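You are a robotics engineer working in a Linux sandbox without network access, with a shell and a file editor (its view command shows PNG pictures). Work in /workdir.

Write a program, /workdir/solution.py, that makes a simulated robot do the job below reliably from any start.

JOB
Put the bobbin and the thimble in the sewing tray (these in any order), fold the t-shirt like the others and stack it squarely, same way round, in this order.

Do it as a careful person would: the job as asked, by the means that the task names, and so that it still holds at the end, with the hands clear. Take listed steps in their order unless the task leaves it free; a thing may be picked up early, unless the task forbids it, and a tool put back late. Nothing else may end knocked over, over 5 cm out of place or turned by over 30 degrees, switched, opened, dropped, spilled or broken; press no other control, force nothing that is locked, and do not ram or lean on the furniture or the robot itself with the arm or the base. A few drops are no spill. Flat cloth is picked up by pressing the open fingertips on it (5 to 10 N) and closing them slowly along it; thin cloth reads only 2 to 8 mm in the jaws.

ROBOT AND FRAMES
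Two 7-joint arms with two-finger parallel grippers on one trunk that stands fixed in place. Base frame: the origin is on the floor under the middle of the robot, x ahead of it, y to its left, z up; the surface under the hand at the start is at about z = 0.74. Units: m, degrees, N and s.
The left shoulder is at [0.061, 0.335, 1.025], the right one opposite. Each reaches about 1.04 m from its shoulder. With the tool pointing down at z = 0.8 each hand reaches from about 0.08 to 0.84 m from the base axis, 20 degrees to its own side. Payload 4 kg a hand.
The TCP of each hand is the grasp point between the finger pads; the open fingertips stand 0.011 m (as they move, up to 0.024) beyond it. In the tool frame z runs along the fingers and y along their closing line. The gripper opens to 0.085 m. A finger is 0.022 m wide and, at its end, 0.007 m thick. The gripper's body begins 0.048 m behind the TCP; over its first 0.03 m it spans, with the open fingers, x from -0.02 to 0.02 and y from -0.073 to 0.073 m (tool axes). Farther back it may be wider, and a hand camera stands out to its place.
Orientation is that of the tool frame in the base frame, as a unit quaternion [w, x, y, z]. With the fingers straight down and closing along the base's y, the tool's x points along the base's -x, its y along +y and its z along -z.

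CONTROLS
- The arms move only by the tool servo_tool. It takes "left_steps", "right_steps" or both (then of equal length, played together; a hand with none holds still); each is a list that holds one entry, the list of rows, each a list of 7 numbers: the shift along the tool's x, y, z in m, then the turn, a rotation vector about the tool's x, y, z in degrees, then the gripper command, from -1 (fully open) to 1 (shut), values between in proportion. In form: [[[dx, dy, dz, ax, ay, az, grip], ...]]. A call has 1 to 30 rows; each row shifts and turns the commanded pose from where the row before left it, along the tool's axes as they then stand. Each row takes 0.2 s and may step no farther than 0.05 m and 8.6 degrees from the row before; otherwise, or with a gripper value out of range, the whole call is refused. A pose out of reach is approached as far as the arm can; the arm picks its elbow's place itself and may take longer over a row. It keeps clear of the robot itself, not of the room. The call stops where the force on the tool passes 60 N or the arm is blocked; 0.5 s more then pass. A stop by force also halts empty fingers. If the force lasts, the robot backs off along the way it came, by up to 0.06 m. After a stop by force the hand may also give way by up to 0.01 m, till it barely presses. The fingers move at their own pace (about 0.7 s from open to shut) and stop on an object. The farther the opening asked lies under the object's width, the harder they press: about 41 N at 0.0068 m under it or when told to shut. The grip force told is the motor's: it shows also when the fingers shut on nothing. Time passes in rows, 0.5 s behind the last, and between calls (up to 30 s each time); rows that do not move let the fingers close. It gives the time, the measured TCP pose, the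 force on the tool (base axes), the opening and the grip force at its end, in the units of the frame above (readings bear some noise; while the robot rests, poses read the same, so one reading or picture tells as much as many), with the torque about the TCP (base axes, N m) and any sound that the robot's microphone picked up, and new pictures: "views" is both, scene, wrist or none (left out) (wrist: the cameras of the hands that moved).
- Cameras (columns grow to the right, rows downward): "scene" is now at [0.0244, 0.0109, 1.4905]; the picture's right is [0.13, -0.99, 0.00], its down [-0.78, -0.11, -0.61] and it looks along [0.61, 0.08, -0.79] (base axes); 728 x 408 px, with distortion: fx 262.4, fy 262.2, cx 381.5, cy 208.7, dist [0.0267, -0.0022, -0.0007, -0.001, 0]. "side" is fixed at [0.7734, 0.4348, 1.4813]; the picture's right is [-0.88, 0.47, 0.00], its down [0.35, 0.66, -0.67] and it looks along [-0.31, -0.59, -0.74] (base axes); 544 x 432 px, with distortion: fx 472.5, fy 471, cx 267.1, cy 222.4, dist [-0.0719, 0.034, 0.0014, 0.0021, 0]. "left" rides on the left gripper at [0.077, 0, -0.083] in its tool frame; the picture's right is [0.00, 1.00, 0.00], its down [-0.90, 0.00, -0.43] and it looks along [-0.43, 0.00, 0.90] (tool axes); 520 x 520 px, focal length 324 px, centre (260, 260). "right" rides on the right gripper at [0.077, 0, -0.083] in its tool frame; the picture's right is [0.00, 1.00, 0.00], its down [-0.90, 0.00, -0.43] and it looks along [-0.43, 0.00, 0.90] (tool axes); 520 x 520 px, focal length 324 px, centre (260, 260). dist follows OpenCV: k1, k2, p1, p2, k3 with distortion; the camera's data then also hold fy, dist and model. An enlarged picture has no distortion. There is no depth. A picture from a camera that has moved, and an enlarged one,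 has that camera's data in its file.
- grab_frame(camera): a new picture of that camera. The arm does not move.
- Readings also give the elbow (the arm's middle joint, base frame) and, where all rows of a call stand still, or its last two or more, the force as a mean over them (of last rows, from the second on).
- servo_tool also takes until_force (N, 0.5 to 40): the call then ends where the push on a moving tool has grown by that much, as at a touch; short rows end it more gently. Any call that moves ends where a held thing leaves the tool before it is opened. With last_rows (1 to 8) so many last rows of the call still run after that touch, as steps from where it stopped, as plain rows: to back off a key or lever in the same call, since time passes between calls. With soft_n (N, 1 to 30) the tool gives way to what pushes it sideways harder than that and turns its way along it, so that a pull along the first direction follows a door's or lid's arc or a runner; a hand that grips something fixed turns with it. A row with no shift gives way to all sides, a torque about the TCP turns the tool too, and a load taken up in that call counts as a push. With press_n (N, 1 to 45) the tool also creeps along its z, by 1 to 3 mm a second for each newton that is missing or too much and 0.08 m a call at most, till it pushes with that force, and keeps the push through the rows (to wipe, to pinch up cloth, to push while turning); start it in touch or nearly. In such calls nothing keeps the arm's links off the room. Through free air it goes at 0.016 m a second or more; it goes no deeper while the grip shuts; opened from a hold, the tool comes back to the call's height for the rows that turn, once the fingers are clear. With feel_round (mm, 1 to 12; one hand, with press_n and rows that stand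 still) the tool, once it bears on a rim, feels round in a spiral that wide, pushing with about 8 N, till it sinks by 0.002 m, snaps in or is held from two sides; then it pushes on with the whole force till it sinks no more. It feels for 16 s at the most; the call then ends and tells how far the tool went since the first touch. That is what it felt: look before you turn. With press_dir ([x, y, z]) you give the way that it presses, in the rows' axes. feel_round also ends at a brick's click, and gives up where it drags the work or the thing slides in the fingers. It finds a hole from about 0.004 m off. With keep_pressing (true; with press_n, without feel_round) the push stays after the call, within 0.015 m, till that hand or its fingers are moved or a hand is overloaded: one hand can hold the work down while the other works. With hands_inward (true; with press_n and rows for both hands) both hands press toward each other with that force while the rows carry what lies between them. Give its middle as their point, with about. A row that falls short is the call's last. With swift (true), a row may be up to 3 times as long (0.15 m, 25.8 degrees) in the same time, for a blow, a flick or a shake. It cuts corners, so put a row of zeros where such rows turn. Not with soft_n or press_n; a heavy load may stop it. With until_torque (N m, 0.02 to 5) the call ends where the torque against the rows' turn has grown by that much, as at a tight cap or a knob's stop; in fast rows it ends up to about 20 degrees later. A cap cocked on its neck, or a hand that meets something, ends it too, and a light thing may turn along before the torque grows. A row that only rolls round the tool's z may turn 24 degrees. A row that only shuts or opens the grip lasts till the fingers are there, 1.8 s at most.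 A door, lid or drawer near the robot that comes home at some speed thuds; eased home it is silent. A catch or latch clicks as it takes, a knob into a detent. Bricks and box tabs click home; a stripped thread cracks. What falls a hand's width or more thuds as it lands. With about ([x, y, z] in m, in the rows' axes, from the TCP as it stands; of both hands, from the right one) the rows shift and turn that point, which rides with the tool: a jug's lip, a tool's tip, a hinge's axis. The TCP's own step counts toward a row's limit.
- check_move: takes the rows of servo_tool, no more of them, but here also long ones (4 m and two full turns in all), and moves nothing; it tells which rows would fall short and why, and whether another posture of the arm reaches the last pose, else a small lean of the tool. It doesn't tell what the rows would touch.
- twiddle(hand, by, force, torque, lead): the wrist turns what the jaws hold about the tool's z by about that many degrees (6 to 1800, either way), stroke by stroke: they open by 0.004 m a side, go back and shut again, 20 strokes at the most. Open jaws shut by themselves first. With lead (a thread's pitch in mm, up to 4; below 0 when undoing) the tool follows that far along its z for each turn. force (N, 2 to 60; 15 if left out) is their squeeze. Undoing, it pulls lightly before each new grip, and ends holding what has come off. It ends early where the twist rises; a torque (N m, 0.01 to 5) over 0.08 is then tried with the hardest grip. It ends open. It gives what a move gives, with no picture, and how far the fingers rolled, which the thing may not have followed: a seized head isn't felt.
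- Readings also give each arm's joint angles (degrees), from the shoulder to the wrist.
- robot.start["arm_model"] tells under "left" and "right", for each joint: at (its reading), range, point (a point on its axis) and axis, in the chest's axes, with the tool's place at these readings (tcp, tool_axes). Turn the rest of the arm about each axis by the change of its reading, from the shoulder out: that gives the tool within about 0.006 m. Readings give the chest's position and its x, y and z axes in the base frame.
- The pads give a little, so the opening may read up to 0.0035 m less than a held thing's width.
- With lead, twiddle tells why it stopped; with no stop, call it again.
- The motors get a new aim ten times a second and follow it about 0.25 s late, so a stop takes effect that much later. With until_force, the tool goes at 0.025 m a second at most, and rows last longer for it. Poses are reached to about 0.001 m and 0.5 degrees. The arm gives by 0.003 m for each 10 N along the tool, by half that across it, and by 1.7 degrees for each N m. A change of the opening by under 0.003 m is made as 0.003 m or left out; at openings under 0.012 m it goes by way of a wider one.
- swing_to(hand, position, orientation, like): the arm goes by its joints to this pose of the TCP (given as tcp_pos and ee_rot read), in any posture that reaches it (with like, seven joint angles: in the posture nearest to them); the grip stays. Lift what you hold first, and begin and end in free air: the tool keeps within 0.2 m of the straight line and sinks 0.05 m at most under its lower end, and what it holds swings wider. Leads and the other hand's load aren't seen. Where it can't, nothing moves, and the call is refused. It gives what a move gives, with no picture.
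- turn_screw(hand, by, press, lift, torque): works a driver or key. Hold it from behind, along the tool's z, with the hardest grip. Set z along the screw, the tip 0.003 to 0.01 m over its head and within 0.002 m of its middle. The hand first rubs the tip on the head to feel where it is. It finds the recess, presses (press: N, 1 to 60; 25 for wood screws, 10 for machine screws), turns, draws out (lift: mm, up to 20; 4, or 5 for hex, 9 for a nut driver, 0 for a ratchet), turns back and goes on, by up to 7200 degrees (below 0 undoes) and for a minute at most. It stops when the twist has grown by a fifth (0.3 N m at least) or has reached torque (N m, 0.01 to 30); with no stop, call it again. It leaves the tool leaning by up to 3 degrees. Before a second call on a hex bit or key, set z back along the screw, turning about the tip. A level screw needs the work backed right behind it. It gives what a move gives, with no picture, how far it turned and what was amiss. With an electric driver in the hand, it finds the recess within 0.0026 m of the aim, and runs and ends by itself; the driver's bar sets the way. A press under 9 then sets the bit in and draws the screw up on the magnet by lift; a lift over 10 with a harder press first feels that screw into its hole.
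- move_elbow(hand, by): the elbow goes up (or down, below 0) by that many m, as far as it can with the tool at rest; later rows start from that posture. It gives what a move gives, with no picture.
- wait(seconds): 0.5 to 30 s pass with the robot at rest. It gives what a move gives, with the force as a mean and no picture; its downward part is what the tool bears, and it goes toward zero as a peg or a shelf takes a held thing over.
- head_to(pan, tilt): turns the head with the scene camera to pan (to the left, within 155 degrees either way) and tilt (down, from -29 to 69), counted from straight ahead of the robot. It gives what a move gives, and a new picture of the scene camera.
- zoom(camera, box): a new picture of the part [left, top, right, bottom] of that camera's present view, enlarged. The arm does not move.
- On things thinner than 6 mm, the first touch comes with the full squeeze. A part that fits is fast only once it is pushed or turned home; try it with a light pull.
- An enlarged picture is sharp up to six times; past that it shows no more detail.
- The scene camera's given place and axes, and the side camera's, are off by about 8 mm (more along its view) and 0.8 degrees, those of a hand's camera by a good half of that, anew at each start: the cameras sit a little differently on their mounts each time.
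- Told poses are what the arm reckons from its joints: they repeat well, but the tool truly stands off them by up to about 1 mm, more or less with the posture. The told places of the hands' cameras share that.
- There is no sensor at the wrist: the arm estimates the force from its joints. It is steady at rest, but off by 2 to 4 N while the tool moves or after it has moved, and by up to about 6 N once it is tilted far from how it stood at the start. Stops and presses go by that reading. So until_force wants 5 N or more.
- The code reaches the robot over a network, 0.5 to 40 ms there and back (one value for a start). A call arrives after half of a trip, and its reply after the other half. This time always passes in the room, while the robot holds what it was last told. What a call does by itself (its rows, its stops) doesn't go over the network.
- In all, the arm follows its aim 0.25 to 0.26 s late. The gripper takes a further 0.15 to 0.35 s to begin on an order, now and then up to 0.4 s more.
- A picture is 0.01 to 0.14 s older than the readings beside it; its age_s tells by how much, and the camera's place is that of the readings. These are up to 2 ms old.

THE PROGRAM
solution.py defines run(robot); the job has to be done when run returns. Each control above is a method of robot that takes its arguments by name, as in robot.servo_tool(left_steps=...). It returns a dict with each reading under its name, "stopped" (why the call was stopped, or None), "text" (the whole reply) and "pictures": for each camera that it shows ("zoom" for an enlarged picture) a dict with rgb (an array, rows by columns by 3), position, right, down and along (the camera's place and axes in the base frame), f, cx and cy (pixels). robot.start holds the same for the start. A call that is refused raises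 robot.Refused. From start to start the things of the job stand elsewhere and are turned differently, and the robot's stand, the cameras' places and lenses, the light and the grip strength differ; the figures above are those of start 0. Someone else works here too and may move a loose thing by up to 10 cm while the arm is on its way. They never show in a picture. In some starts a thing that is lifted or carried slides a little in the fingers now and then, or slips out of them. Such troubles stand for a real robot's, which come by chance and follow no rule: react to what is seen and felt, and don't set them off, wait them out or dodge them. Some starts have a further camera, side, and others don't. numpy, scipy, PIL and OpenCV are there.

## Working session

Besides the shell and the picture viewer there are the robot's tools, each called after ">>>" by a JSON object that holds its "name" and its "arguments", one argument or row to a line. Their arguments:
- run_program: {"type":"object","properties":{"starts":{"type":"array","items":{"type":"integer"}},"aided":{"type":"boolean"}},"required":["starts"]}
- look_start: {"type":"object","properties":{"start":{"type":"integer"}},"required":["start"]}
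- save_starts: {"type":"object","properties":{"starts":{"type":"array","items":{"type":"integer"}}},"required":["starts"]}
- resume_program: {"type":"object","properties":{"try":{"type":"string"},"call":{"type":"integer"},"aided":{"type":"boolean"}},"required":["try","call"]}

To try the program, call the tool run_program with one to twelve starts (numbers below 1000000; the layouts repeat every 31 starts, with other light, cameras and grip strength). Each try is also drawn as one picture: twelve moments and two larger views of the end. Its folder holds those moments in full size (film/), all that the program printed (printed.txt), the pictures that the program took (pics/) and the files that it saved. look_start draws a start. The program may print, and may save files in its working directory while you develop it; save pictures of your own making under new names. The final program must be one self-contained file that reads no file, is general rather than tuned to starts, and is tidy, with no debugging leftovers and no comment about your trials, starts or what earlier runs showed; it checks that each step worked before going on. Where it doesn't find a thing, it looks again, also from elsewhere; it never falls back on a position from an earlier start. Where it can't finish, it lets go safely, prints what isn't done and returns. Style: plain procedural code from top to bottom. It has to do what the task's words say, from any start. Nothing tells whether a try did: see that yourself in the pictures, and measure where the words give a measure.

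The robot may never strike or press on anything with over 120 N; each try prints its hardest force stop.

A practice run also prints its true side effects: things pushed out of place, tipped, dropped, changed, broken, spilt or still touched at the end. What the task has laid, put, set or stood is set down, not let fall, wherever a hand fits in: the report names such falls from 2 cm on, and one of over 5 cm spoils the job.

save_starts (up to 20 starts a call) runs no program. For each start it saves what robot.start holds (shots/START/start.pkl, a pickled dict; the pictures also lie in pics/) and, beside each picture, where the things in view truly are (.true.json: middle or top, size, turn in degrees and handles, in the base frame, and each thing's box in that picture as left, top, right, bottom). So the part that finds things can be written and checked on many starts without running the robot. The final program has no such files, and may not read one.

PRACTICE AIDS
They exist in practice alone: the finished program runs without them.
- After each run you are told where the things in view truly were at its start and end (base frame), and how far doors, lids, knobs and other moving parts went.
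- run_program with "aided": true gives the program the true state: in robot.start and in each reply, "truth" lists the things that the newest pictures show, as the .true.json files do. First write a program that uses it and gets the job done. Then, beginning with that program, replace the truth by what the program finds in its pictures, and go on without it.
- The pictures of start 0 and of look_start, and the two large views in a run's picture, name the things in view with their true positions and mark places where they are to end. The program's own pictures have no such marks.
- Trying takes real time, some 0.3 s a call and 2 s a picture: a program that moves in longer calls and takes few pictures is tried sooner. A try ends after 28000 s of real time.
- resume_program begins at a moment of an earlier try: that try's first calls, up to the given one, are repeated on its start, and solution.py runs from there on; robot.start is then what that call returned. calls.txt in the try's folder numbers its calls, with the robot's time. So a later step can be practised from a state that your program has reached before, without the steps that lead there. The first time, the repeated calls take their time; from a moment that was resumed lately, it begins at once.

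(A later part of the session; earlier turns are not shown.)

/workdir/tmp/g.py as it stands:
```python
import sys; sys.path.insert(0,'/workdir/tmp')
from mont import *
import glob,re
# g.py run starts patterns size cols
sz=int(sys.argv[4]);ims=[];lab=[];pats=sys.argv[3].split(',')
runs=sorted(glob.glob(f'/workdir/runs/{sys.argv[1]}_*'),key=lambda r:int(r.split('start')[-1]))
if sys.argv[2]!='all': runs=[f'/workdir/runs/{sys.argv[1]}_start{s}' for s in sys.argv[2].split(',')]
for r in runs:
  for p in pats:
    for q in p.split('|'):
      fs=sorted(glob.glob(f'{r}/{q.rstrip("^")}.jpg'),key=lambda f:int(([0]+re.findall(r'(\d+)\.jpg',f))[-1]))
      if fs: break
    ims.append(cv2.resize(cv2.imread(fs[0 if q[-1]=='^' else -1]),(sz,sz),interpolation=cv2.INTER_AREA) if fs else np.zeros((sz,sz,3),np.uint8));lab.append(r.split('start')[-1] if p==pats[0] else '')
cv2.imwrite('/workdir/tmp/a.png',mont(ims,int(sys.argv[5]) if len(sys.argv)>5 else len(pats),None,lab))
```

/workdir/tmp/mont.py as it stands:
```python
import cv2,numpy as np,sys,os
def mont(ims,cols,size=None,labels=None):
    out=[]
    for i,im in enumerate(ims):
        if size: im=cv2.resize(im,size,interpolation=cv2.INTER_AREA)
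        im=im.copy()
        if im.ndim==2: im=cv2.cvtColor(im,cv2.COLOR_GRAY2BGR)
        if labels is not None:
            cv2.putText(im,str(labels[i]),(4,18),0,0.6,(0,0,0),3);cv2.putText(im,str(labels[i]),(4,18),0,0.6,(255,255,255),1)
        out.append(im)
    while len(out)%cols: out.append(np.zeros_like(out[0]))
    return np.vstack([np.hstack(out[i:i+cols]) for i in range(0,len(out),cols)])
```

View /workdir/tmp/a.png

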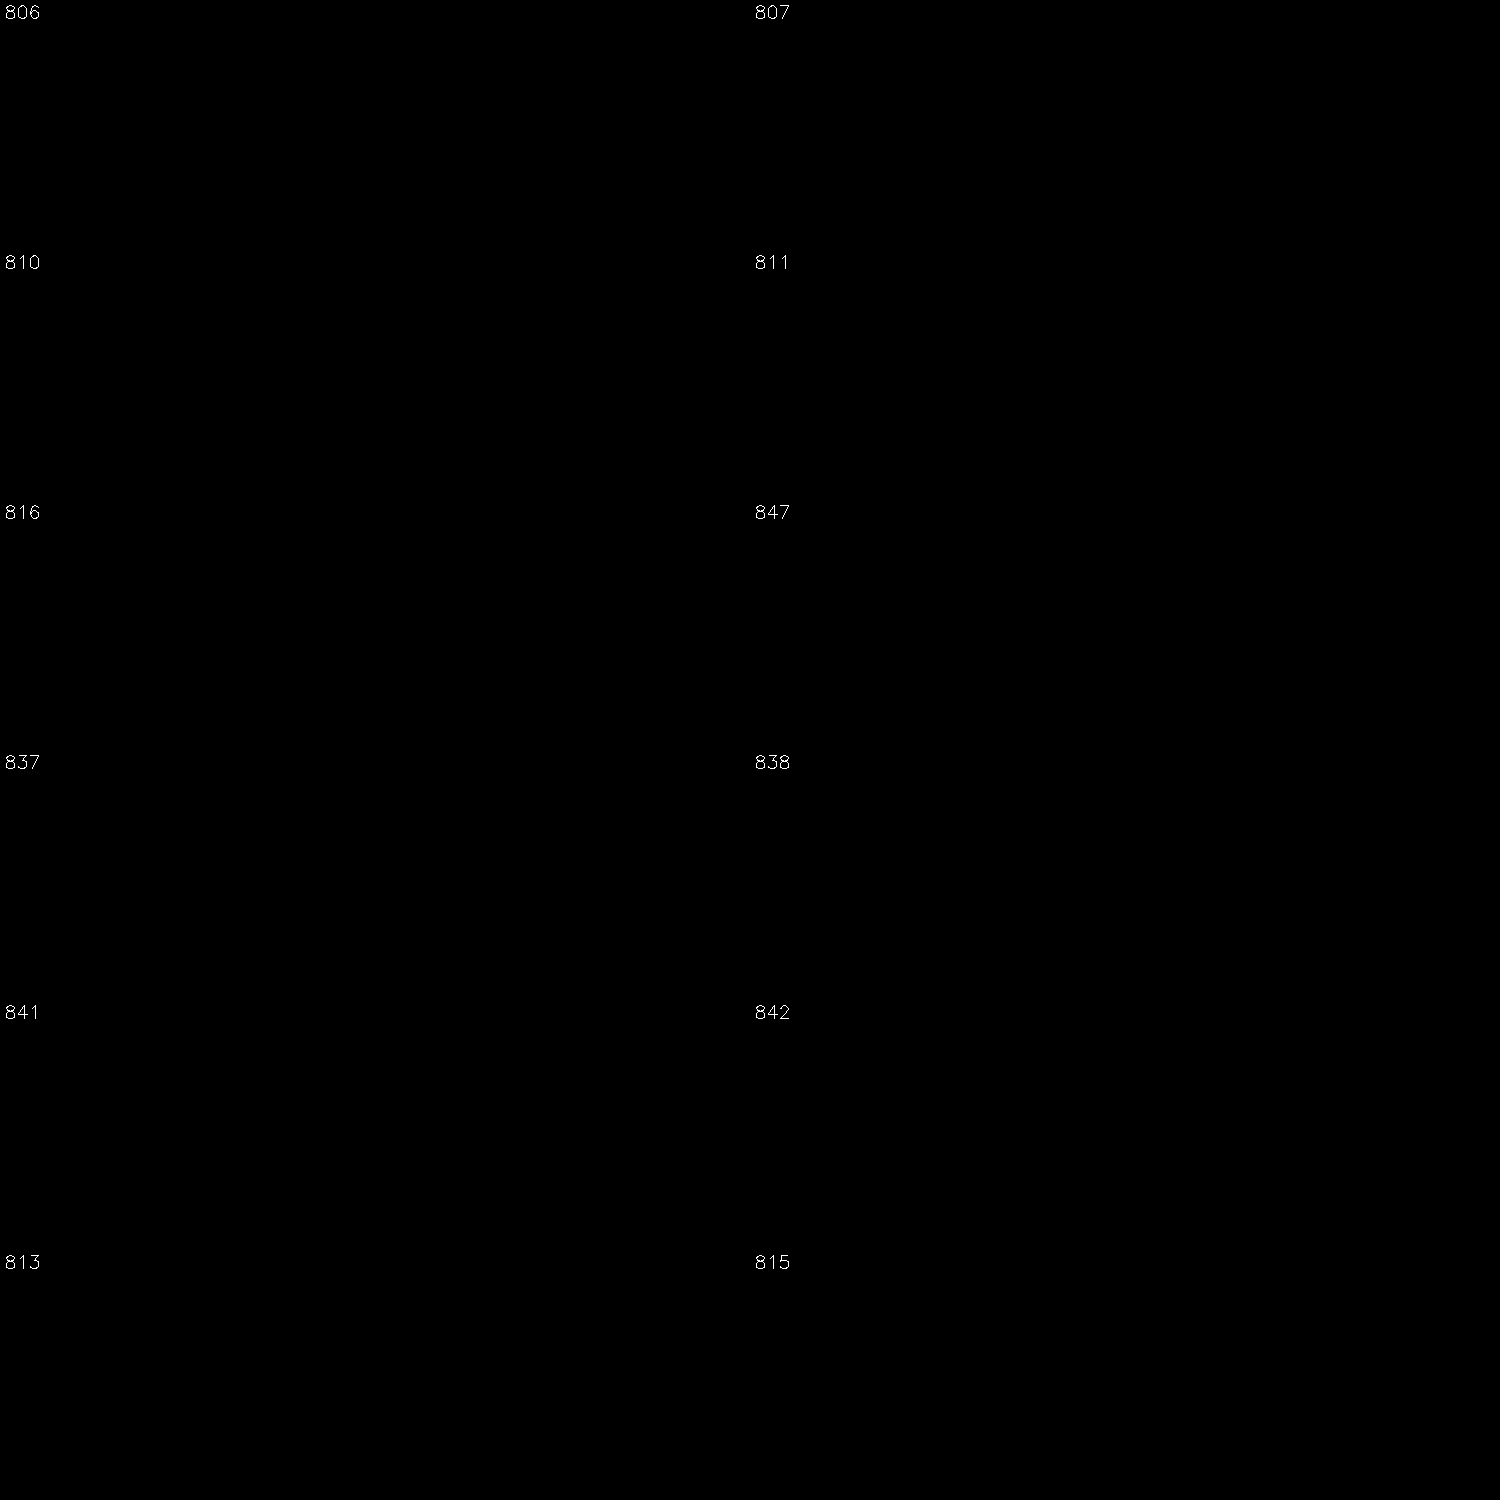

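```bash
cd /workdir; for s in 806 807 810 811 816 847 837 838 841 842 813 815; do echo "== $s $(awk '$2=="corn"{$1="";$2="";printf "%s",$0} $2=="beyond"{printf " b%s:%.0f",$3,$4*1000} $2=="route"&&($3=="hem"||$3=="tuck"||$3=="slide"){printf " [%s %.0f]",$3,$4} $2=="STOP"||$2=="GIVEUP"||/Error/{printf " <%s>", substr($0,1,60)}' runs/079_start$s/log.txt)"; done; python3 tmp/g.py 079 806,807,810,811,816,847,837,838,841,842,813,815 'bundle_*,end,tucked' 250 6; cat dev/var.py
```

```text
== 806  [slide 0] [hem 4]  strip ((48 7 10) (-36 4 13)) [slide 0]  bundle ((57 146 25) (-61 165 4))  hang ((22 12 -163) (-49 -1 -147))  laid ((-27 90 42) (61 70 48)) <508 STOP stopped in row 2 (right hand): the held thing left > b-1:3 b1:12 [tuck 1]  tucked ((-27 90 42) (62 72 49)) b-1:3 b1:9
== 807  [slide 0] [hem 9]  strip ((32 6 11) (-17 0 9)) [slide 0]  bundle ((55 146 19) (-39 163 4))  hang ((31 35 -159) (-40 17 -140))  laid ((-27 67 43) (53 43 45)) b-1:6 b1:8
== 810  [slide 2] [hem 11]  strip ((48 5 13) (-33 5 11)) [slide 0]  bundle ((55 173 2) (-59 165 2))  hang ((49 8 -157) (-49 8 -159))  laid ((-58 90 37) (69 89 44)) b-1:5 b1:11
== 811  [hem 6]  strip ((31 4 15) (-27 10 18)) [slide 0]  bundle ((51 170 2) (-43 170 2))  hang ((56 19 -156) (-59 1 -164))  laid ((-84 72 24) (81 61 6)) b-1:18 [tuck 0] b1:24 [tuck 2]  tucked ((-89 76 30) (82 61 4)) b-1:20 [tuck 0] b1:18 [tuck 2]
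== 816  [slide 10] [hem 8]  strip ((23 2 16) (-19 10 16)) [slide 0]  bundle ((18 176 21) (-46 168 2))  hang ((31 16 -166) (-35 29 -162))  laid ((-39 85 42) (36 72 42)) <477 STOP stopped in row 2 (right hand): the held thing left > b-1:12 [tuck 0] b1:12  tucked ((-39 85 41) (36 72 42)) b-1:12 [tuck 0] b1:12
== 847  [slide 6] [hem 7]  strip ((39 4 11) (-32 4 11))  bundle ((40 145 25) (-57 162 4))  hang ((44 16 -167) (-59 12 -150))  laid ((-48 90 42) (67 77 45)) b-1:4 b1:12 [tuck 1]  tucked ((-49 89 42) (84 72 46)) b-1:5 b1:14 [tuck 1]
== 837  [hem 11]  strip ((21 13 9) (-13 11 16))  bundle ((27 168 2) (-35 169 1))  hang ((21 54 -169) (-25 19 -150))  laid ((-26 52 42) (45 65 48)) b-1:8 b1:5
== 838  [slide 0] <320 STOP stopped in row 3 (left hand): the held thing left t> [hem 7]  strip ((36 9 15) (-23 8 9)) [slide 0]  bundle ((50 180 2) (-42 169 2))  hang ((45 10 -160) (-28 17 -148))  laid ((-55 81 51) (44 57 51)) b-1:6 b1:10
== 841  [slide 2] [hem 13]  strip ((48 9 14) (-17 7 10)) [slide 0]  bundle ((46 159 20) (-35 171 2))  hang ((39 19 -150) (-39 15 -147))  laid ((-39 77 42) (49 67 48)) b-1:5 b1:3
== 842  [hem 7]  strip ((34 10 19) (-16 3 9)) [slide 0]  bundle ((50 168 9) (-40 159 6))  hang ((71 26 -150) (-64 9 -157))  laid ((-87 58 30) (71 79 41)) b-1:20 [tuck 0] b1:8  tucked ((-85 59 27) (72 78 41)) b-1:21 [tuck 0] b1:8
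== 813  [slide 0] [hem 12]  strip ((15 4 10) (-7 -13 10)) [slide 0]  bundle ((34 167 2) (-7 177 2))  hang ((29 7 -147) (-42 20 -161))  laid ((-32 79 48) (51 67 52)) b-1:7 b1:0
== 815  <99 STOP stopped in row 7 (left hand): the held thing left th> [hem 7]  strip ((27 11 17) (-13 6 10)) [slide 0]  bundle ((24 174 2) (-41 169 2))  hang ((27 6 -148) (-28 17 -144))  laid ((-32 64 49) (30 47 45)) <471 STOP stopped in row 1 (right hand): the held thing left > b-1:3 b1:-2
VAR={253.6: 0, 327.1: 0, 261.6: 0, 295.8: 0, 341.7: 0, 320.2: 0, 338.9: 1, 286.7: 1, 279.0: 1, 257.1: 1, 307.2: 2, 256.2: 2}
def variant(v,known):
    d={'tr':1,'limit':0.012}
    if known and v>0: d.update(creases={**CREASES,('right',-1):(0.06,0.0)},hin=0.018)
    if known and v>1: d['creases'][('right',1)]=(0.062,-0.009)
    return d
```

View /workdir/tmp/a.png

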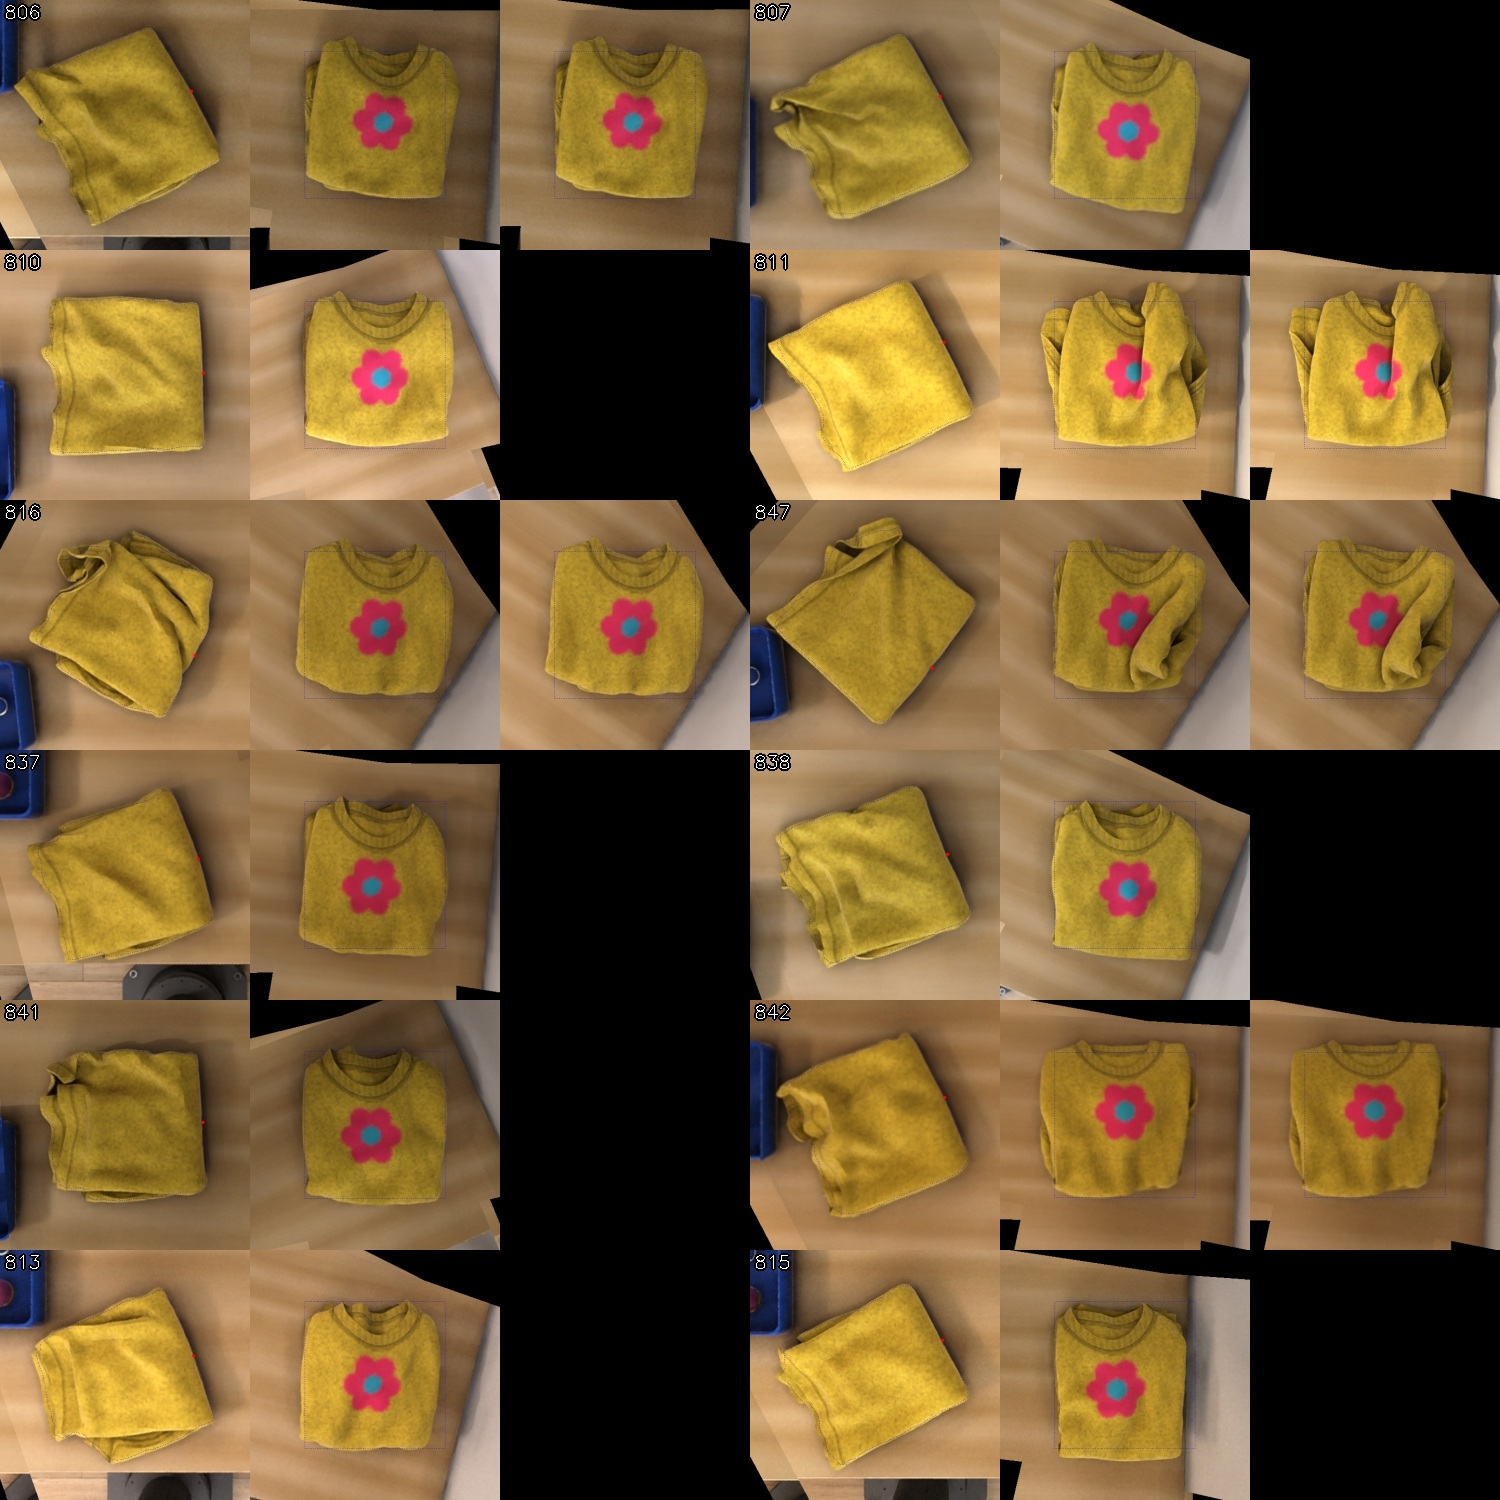

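```bash
cd /workdir; wc -l src/*; cat src/e_zfold.py
```

```text
  480 src/a_base.py
  168 src/b_sight.py
  237 src/c_scene.py
  134 src/d_parts.py
  326 src/e_shirt.py
  370 src/e_zfold.py
   44 src/f_run.py
 1759 total


# ---------------------------------------------------------------- folding

SCOOP_LEAN = 55.0            # how far the hand leans to slide a finger under the folded shirt
FAIR = 12.0                  # the cost of a way that needs no awkward leans


def pat(robot, pats, height):
    """Presses the cloth down to that height with the open fingertips. Each pat is a place, the direction of the line
    through both fingers and their opening."""
    routes = []
    for hand in sorted(HANDS, key=lambda h: norm(pats[0][0] - shoulder(h))):
        keys = [key(place, height + up, direction + 90, give) for place, direction, _ in pats
                for up, give in ((0.045, FIRM), (0, PINCH), (0.045, FIRM))]
        routes.append(plan({hand: [(0, [raised(keys[0], 0.05)] + keys + [raised(keys[-1], 0.05)])]}))
        if routes[-1][0] < 10:
            break
    route = min(routes, key=lambda route: route[0])
    trace("pat", route[0], route[3])  #D
    if route[0] >= UNSAFE:
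        return
    (hand, way), = set_out(robot, route).items()
    for i, (_, _, width) in enumerate(pats):
        above, down, up = way[3 * i + 1:3 * i + 4]
        down[2] += tip_beyond_tcp(width) - TIP + 0.011 * np.sin(np.radians(norm(down[4:])))
        state["grip"][hand] = grip_for(width)
        glide(robot, {hand: [above, raised(down, 0.015)]}, 0.02)
        glide(robot, {hand: [raised(down, -0.004)]}, 0.005, until_force=T("patn", 9))
        glide(robot, {hand: [up]})
    glide(robot, {hand: way[-1:]})


def fold_side(robot, lie, outline):
    """Folds the far side of the shirt, with its sleeve, onto the back."""
    corners, bites, starts = corners_of(outline), {}, {}
    # Where each corner can be taken: the direction of an edge, how far along it, the direction out of it, and a cost.
    edges = {"left": ((-126, 0.013, -35, 0), (147, 0.013, 57, 8)),
             "right": ((90, 0.013, 0, 0), (90, 0.033, 0, 6), (180, 0.013, -90, 15))}
    for hand, point in zip(HANDS, (SLEEVE_TIP, HEM_CORNER)):
        flat = placed(point, *lie)
        tip = min(corners, key=lambda c: norm(c[1] - flat) - 0.0002 * c[0])[1]
        if norm(tip - flat) > 0.06:
            return False
        bites[hand] = [bite_at(outline, tip + inset * heading(lie[1] + along - 90), lie[1] + outward - 90, T("w1", 0.028))
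                       for along, inset, outward, _ in edges[hand]]
        starts[hand] = [bite[0] + flat - tip for bite in bites[hand]]
    for lean in (45, 25):
        options = {hand: [] for hand in HANDS}
        for hand, away in zip(HANDS, (1, -1)):
            for bite, start, (*_, cost) in zip(bites[hand], starts[hand], edges[hand]):
                keys = taking_keys(bite, hand == "left", away * heading(lie[1]), 0.004)
                yaw = keys[0][3]
                keys += [key(start, 0.016, yaw, STEADY)] + folding_keys(hand, start, lie, 1, yaw, lean)
                options[hand].append((cost + crowding(bite), keys))
        route = plan(options)
        trace_route("side", route, bites)  #D
        if route[0] < UNSAFE:
            break
    spots = take_cloth(robot, route, bites)
    if spots is None:
        return False
    done = carry(robot, stretch_of(spots, 4, 9), 0.02)
    let_go(robot, HANDS, stretch_of(spots, 9) if done else None)
    return done


def widths_of(outline, lie, rows):
    """Where the cloth ends on either side, at these distances up from the hem."""
    local = unplaced(outline, *lie)
    bands = [local[abs(local[:, 1] - row) < 0.005, 0] for row in rows]
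    return np.array([(band.min(), band.max()) if len(band) else (0.0, 0.0) for band in bands])


def squared_up(outline, lie):
    """The lie that runs up the middle of a folded piece from its lower end, and the piece's length."""
    ups = unplaced(outline, *lie)[:, 1]
    rows = np.arange(ups.min() + 0.03, ups.max() - 0.035, 0.005)
    widths = widths_of(outline, lie, rows)
    slope, offset = np.polyfit(rows, widths.mean(1), 1)
    lie = placed((offset, 0), *lie), lie[1] - np.degrees(slope)
    local = unplaced(outline, *lie)
    ends = local[abs(abs(local[:, 0]) - 0.04) < 0.018, 1]
    low, high = np.median(ends[ends < rows.mean()]), np.percentile(ends[ends > rows.mean()], 75)
    state["width"] = np.diff(widths).mean()  #D
    return (placed((0, low), *lie), lie[1]), high - low


def fold_sides(robot, lie, outline):
    """Folds the shirt to a strip. Gives its lie and outline."""
    rim = along_edges(SHIRT)  #D
    rim = rim[abs(rim[:, 0]) < 0.055]  #D
    for _ in range(3):
        fold_side(robot, lie, outline)
        outline, _ = see_shirt(robot, placed(SHIRT_MIDDLE, *lie), lie[1], 0.4, 0.006)
        views = _  #D
        widths = widths_of(outline, lie, np.arange(0.02, 0.3, 0.045))
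        trace_top("side1", views, outline, placed(rim, *lie), (lie, widths.T))  #D
        if widths.max() < 0.12:
            return lie, outline
    raise GiveUp("the shirt's side would not fold")


def plan_slide(lie, goal, length):
    """A way that presses open fingertips on the folded shirt and slides it to the goal; a strip takes both hands."""
    low, turned = 0.008 + tip_beyond_tcp(0.08) - TIP, wrap(goal[1] - lie[1])
    start, end = placed((0, length / 2), *lie), placed((0, length / 2), *goal)

    def options(along):
        stops = [(start + (end - start) * share + along * heading(lie[1] + turned * share), turned * share) for share in np.linspace(0, 1, 4)]
        steps = [(*stops[0], 0.13, LOOSE)] + [(*stop, 0.0, (20, 22, 2.5)) for stop in stops] + [(*stops[-1], 0.12, LOOSE)]
        return [(abs(more) / 20, [key(place, low + up, lie[1] + more + angle, give) for place, angle, up, give in steps])
                for more in (0, 45, -45, 90)]

    if length > 0.25:
        return plan({"left": options(0.085), "right": options(-0.085)})
    return min((plan({hand: options(0.0)}) for hand in HANDS), key=lambda route: route[0])


def slide(robot, route):
    spots = set_out(robot, route)
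    hold_still(robot, {hand: 0.08 for hand in spots})
    glide(robot, {hand: [raised(way[1], 0.035)] for hand, way in spots.items()})
    for hand, way in spots.items():
        glide(robot, {hand: [raised(way[1], -0.012)]}, 0.005, until_force=6)
        rise = 0.011 * np.sin(np.radians(norm(way[1:5, 4:])))
        way[1:5, 2] = here(hand)[2] + rise - rise[0]
    glide(robot, stretch_of(spots, 2, 5), 0.012, press_n=6)
    trace("slid", [here(hand) - way[4] for hand, way in spots.items()])  #D
    glide(robot, {hand: [raised(here(hand), 0.04), way[5]] for hand, way in spots.items()})


def scooping_lack(folds, angle):
    """By how much the right arm lacks room to come in low at each of these places, heading that way."""
    ends = np.array([spot(fold, 0.03, angle - 270, SCOOP_LEAN * heading(angle)) for fold in folds])
    first, joints = easy_pose("right", ends[len(ends) // 2])
    figures = margins("right", joints, between(np.broadcast_to(first, ends.shape), ends, 5))[0][:, -1]
    return np.maximum(1.5 - figures, 0).sum(1)


def better_lies(lie, length, outline):
    """Lies to which the strip or the folded shirt can be slid and where the hands have room to go on, the best first."""
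    start = placed((0, length / 2), *lie)
    grid = grid_round(start, 0.27, 0.015).reshape(-1, 2)
    grid = grid[free_room(grid) > 0.08]
    rim, fits = unplaced(outline[::15], start, lie[1]), []
    clear = min(free_room(outline).min() - 0.004, 0.005)
    for angle in state["table"][0] + np.arange(30, 145, 8.0):
        turned = wrap(angle - lie[1])
        rooms = [free_room(placed(rim, (start + (grid - start) * share)[:, None], lie[1] + turned * share)).min(1)
                 for share in (0.25, 0.5, 0.75, 1)]
        brushing = np.maximum(clear - np.min(rooms, 0), 0)
        good = (brushing < 0.01) & (rooms[-1] > 0.01)
        if not good.any():
            continue
        centres = grid[good]
        ends = centres - length / 2 * heading(angle)
        cost = 2 * scooping_lack(ends + (length - 0.17) * heading(angle), angle)
        if length > 0.25:
            cost = np.minimum(cost, 3)
            for hand, side in zip(HANDS, (-1, 1)):
                corner = placed((side * 0.06, 0), ends, angle)
                cost += 60 * np.maximum(norm(corner - shoulder(hand)) - 0.7, 0)
                cost += 400 * np.maximum(0.025 - free_room(corner - 0.01 * heading(angle)), 0)
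        cost += norm(centres - start) / 0.1 + abs(turned) / 40 + 1000 * brushing[good]
        fits.append((cost.min(), ends[cost.argmin()], angle))
    return [fit[1:] for fit in sorted(fits, key=lambda fit: fit[0])[:4]]


def see_folded(robot, lie, length):
    """Looks at the strip or the folded shirt. Gives its lie, from its lower end to its collar, its length and outline."""
    distance, level = (0.4, 0.006) if length > 0.25 else (0.33, 0.013)
    outline, _ = see_shirt(robot, placed((0, length / 2), *lie), lie[1], distance, level)
    views = _  #D
    lie, length = squared_up(outline, lie)
    trace_top("strip" if length > 0.25 else "bundle", views, outline, [lie[0]], lie, length, state["width"])  #D
    return lie, length, outline


def make_room(robot, planner, lie, length, outline):
    """Plans the next step, and first slides the shirt to a better place if the step's cost here is more than fair.
    Gives the plan and the shirt's lie."""
    work = planner(lie, length, outline)
    for limit in (FAIR, UNSAFE):
        if work[0][0] < limit:
            break
        trace_route("first", work[0])  #D
        best = work[0][0] - 3, None, None
        for goal in better_lies(lie, length, outline):
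            cost = planner(goal, length, placed(unplaced(outline, *lie), *goal))[0][0]
            route = plan_slide(lie, goal, length) if cost < best[0] else None
            trace("goal", cost, goal, route and route[0])  #D
            if route and route[0] < UNSAFE and cost + route[0] / 10 < best[0]:
                best = cost + route[0] / 10, goal, route
            if best[0] < FAIR:
                break
        _, goal, route = best
        if not route:
            break
        trace_route("slide", route)  #D
        slide(robot, route)
        lie, length, outline = see_folded(robot, goal, length)
        work = planner(lie, length, outline)
    return work, lie


def plan_hem(lie, length, outline):
    """A way that takes the hem with both hands and lays it below the collar. Also gives the bites."""
    up = heading(lie[1])
    options, bites = {}, {}
    for hand, side, spread in zip(HANDS, (-1, 1), (0.004, 0.012)):
        edge = abs(widths_of(outline, lie, [0.02])[0, (side + 1) // 2])
        bites[hand] = [bite_at(outline, placed((side * across, along), *lie), lie[1] + 180 + side * turned, T("w2", 0.03))
                       for across, along, turned in ((edge - T("hin", 0.021), 0, 0), (edge - 0.012, 0.004, 40))]
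        options[hand] = []
        for cost, bite in zip(T("hemcost", (0, 5)), bites[hand]):
            keys = taking_keys(bite, hand == "left", side * heading(lie[1] - 90), 0.008)
            across, along = unplaced(bite[0], *lie)
            across += side * spread
            start, end = placed((across, along), *lie), placed((across, length - T("short", 0.02) - along), *lie)
            yaw, lean = keys[0][3], -35 * up
            keys += [key(start + (end - start) * share, height, yaw, STEADY, part * lean)
                     for share, height, part in T("arc", ((0.12, 0.09, 0), (0.5, 0.14, 0.3), (0.86, 0.095, 0.8), (1, 0.026, 1)))]
            options[hand].append((cost + crowding(bite), keys + leaving_keys(keys[-1], 0.02 * up)))
    return plan(options), bites


def fold_hem(robot, lie, outline):
    """Folds the strip's lower half up over its upper half. Gives the lie, length and outline of the folded shirt."""
    lie, length = squared_up(outline, lie)
    for _ in range(3):
        (route, bites), lie = make_room(robot, plan_hem, lie, length, outline)
        trace_route("hem", route, bites)  #D
        corners_now("strip", lie)  #D
        spots = take_cloth(robot, route, bites)
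        if spots is not None:
            done = carry(robot, stretch_of(spots, 4, 8), 0.025)
            let_go(robot, HANDS, stretch_of(spots, 8) if done else None)
            lie, length = (placed((0, length - 0.17), *lie), lie[1]), 0.17
        lie, length, outline = see_folded(robot, lie, length)
        if length < 0.21:
            return lie, length, outline
    raise GiveUp("the shirt's hem would not fold")


# ---------------------------------------------------------------- stacking

def plan_stacking(lie, length, _outline):
    """A way that slides one finger under the fold, lifts the shirt by it and lays it, turned over, on the pile."""
    centre, angle, size = state["pile"]
    under, aside = 0.015, 0.004          # how far the finger goes under the fold, and how far beside its middle
    lie, centre = (placed((aside, 0), *lie), lie[1]), placed((-aside, 0), centre, angle)
    up, forward = heading(lie[1]), heading(angle)
    yaw, turned = lie[1] + 90, wrap(angle - lie[1] - 178)
    held = under + 0.011
    hang = length - held + 0.015
    ahead, above = 0.025 * np.cos(np.radians(SCOOP_LEAN)), 0.027 * np.sin(np.radians(SCOOP_LEAN)) - 0.001
    keys = [key(lie[0] + (along + ahead) * up, height + above, yaw, give, part * SCOOP_LEAN * up)
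            for along, height, give, part in ((-0.012, 0.08, FIRM, 0.8), (-0.012, 0.006, (1, 2, 2), 1), (under, 0, (1, 2, 2), 1))]
    over = lie[0] + (length - 0.03) * up
    land, end, low = size[0] / 2 + T("land", 0.025), held - length / 2 + T("end", 0.015), T("low3", 0.02)
    keys += [key(lie[0] + (held + 0.025) * up, 0.085, yaw, LOOSE, SCOOP_LEAN / 2 * up), key(over, hang + 0.015, yaw, LOOSE)]
    keys += [key(over + (centre + land * forward - over) * share, hang + 0.075, yaw + turned * share, FREE) for share in (0.2, 0.6)]
    lay = [(land, hang + 0.03, 0), (land - 0.005, hang - 0.005, 0.1)]
    lay += [(land + (end - land) * np.sin(a), low + (hang - 0.005 - low) * np.cos(a) ** 1.2, a / 1.57) for a in np.radians([30, 60, 90])]
    routes = []
    for lean in T("lean3", (45, 28, 10)):
        laying = [key(centre + along * forward, PILE_HEIGHT + height, yaw + turned, (3, 5, 20), part * lean * forward)
                  for along, height, part in lay]
        routes.append(plan({"right": [((45 - lean) / 10, keys + laying + leaving_keys(laying[-1], -(under + 0.01) * forward))]}))
        if routes[-1][0] < 8:
            break
    return min(routes, key=lambda route: route[0]), None


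def scoop(robot, hand, way):
    """Feels for the table, slides the lower finger under the fold and shuts the hand. Tells whether it holds the shirt."""
    state["grip"][hand] = grip_for(0.04)
    glide(robot, {hand: way[1:2]}, 0.02)
    glide(robot, {hand: [raised(here(hand), -0.014)]}, 0.002, until_force=5)
    way[2, 2] = here(hand)[2] + 0.001
    glide(robot, {hand: way[2:3]}, 0.01)
    hold_still(robot, {hand: 0})
    trace("scooped", opening(hand), way[2])  #D
    return opening(hand) > 0.003


def stack(robot, lie, length, outline):
    """Takes the folded shirt by its fold and lays it on the pile, front up."""
    for _ in range(3):
        (route, _), lie = make_room(robot, plan_stacking, lie, length, outline)
        trace_route("stack", route)  #D
        corners_now("bundle", lie)  #D
        (hand, way), = set_out(robot, route).items()
        if scoop(robot, hand, way):
            break
        let_go(robot, [hand], {hand: [way[1], way[0]]}, 0.04)
        lie, length, outline = see_folded(robot, lie, length)
    else:
        raise GiveUp("the folded shirt could not be picked up")
    if not carry(robot, {hand: way[3:8]}, 0.03):
        raise GiveUp("the folded shirt was lost on its way to the pile")
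    hold_still(robot, {hand: 0}, 3)
    corners_now("hang")  #D
    carry(robot, {hand: way[8:12]}, 0.02)
    let_go(robot, [hand], {hand: way[12:]}, 0.03)
    corners_now("laid", state["pile"][:2])  #D


def follow_pile(robot):
    """Looks whether the pile's top shirt still lies where it did, and notes its new place if not."""
    before = centre, angle, size = state["pile"]
    see_again(robot, "pile")
    moved, turned = state["pile"][0] - centre, wrap(state["pile"][1] - angle, 90)
    trace("pile moved", moved, turned)  #D
    state["pile"] = (centre + moved, angle + turned, size) if norm(moved) > 0.008 or abs(turned) > 5 else before
    mark_obstacles()


def look_at_stack(robot):
    centre, angle, _ = state["pile"]
    return [view for side in (-1, 1) for view in look(robot, centre, 0.34, None, 10 * side * heading(angle + 90))]


def tuck_in(robot, views):
    """Lifts what stands out beside the pile back onto it. Tells whether there was any such thing."""
    centre, angle, size = state["pile"]
    local = grid_round((0, 0), 0.14, 0.001)
    cloth = local[ndimage.binary_opening(agreed(views, "cloth", at_height(placed(local, centre, angle), PILE_HEIGHT)) > 0.5)]
    tucked = False
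    for side in (-1, 1):
        beyond = side * cloth[:, 0] - size[1] / 2
        trace("beyond", side, beyond.max())  #D
        if beyond.max(initial=0) < T("limit", 0.015):
            continue
        along = cloth[beyond > beyond.max() - 0.008, 1].mean()
        steps = ((beyond.max() + 0.022, 0.11, FIRM), (beyond.max() + 0.022, 0.025, PINCH), (0.02, 0.025, PINCH),
                 (0.018, 0.048, PINCH), (0.004, 0.05, PINCH), (0.008, 0.12, FIRM))
        keys = [key(placed((side * (size[1] / 2 + out), along), centre, angle), height, angle + 90, give) for out, height, give in steps]
        route = min((plan({hand: [(0, keys)]}) for hand in HANDS), key=lambda route: route[0])
        trace_route("tuck", route)  #D
        if route[0] < UNSAFE:
            (hand, way), = set_out(robot, route).items()
            state["grip"][hand] = grip_for(0.03)
            glide(robot, {hand: way[1:2]}, 0.02)
            glide(robot, {hand: way[2:]}, 0.01)
            tucked = True
    return tucked


def check_stack(robot):
    """Sees that the shirt lies squarely on the pile, front up."""
    centre, angle, size = state["pile"]
    views = look_at_stack(robot)
    if views and tuck_in(robot, views):
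        corners_now("tucked", state["pile"][:2]); trace_end(robot, "tucked")  #D
        views = look_at_stack(robot)
        T("limit", 0) or TUNE.update(limit=1); tuck_in(robot, views)  #D
    top = find_pile(views, centre, 0.2, PILE_HEIGHT + 0.02) if views else None
    trace("check", top and (unplaced(top[0], centre, angle), wrap(top[1] - angle), top[2], size))  #D
    if not top or norm(top[0] - centre) > 0.025 or abs(wrap(top[1] - angle, 90)) > 15 or abs(top[2] - size).max() > 0.035:
        raise GiveUp("the shirt does not lie squarely on the pile")


def smooth(robot):
    """Pats the shirt on the pile flat, from its middle to its fold."""
    centre, angle, _ = state["pile"]
    pats = [(0.0, 0.0, 0.08), (0.0, -0.035, 0.03)]
    pats += [(across, along, 0.075) for along in (-0.035, -0.062) for across in (0.022, -0.022)]
    pat(robot, [(placed((across, along), centre, angle), angle + 90, width) for across, along, width in pats], PILE_HEIGHT + 0.002)
```

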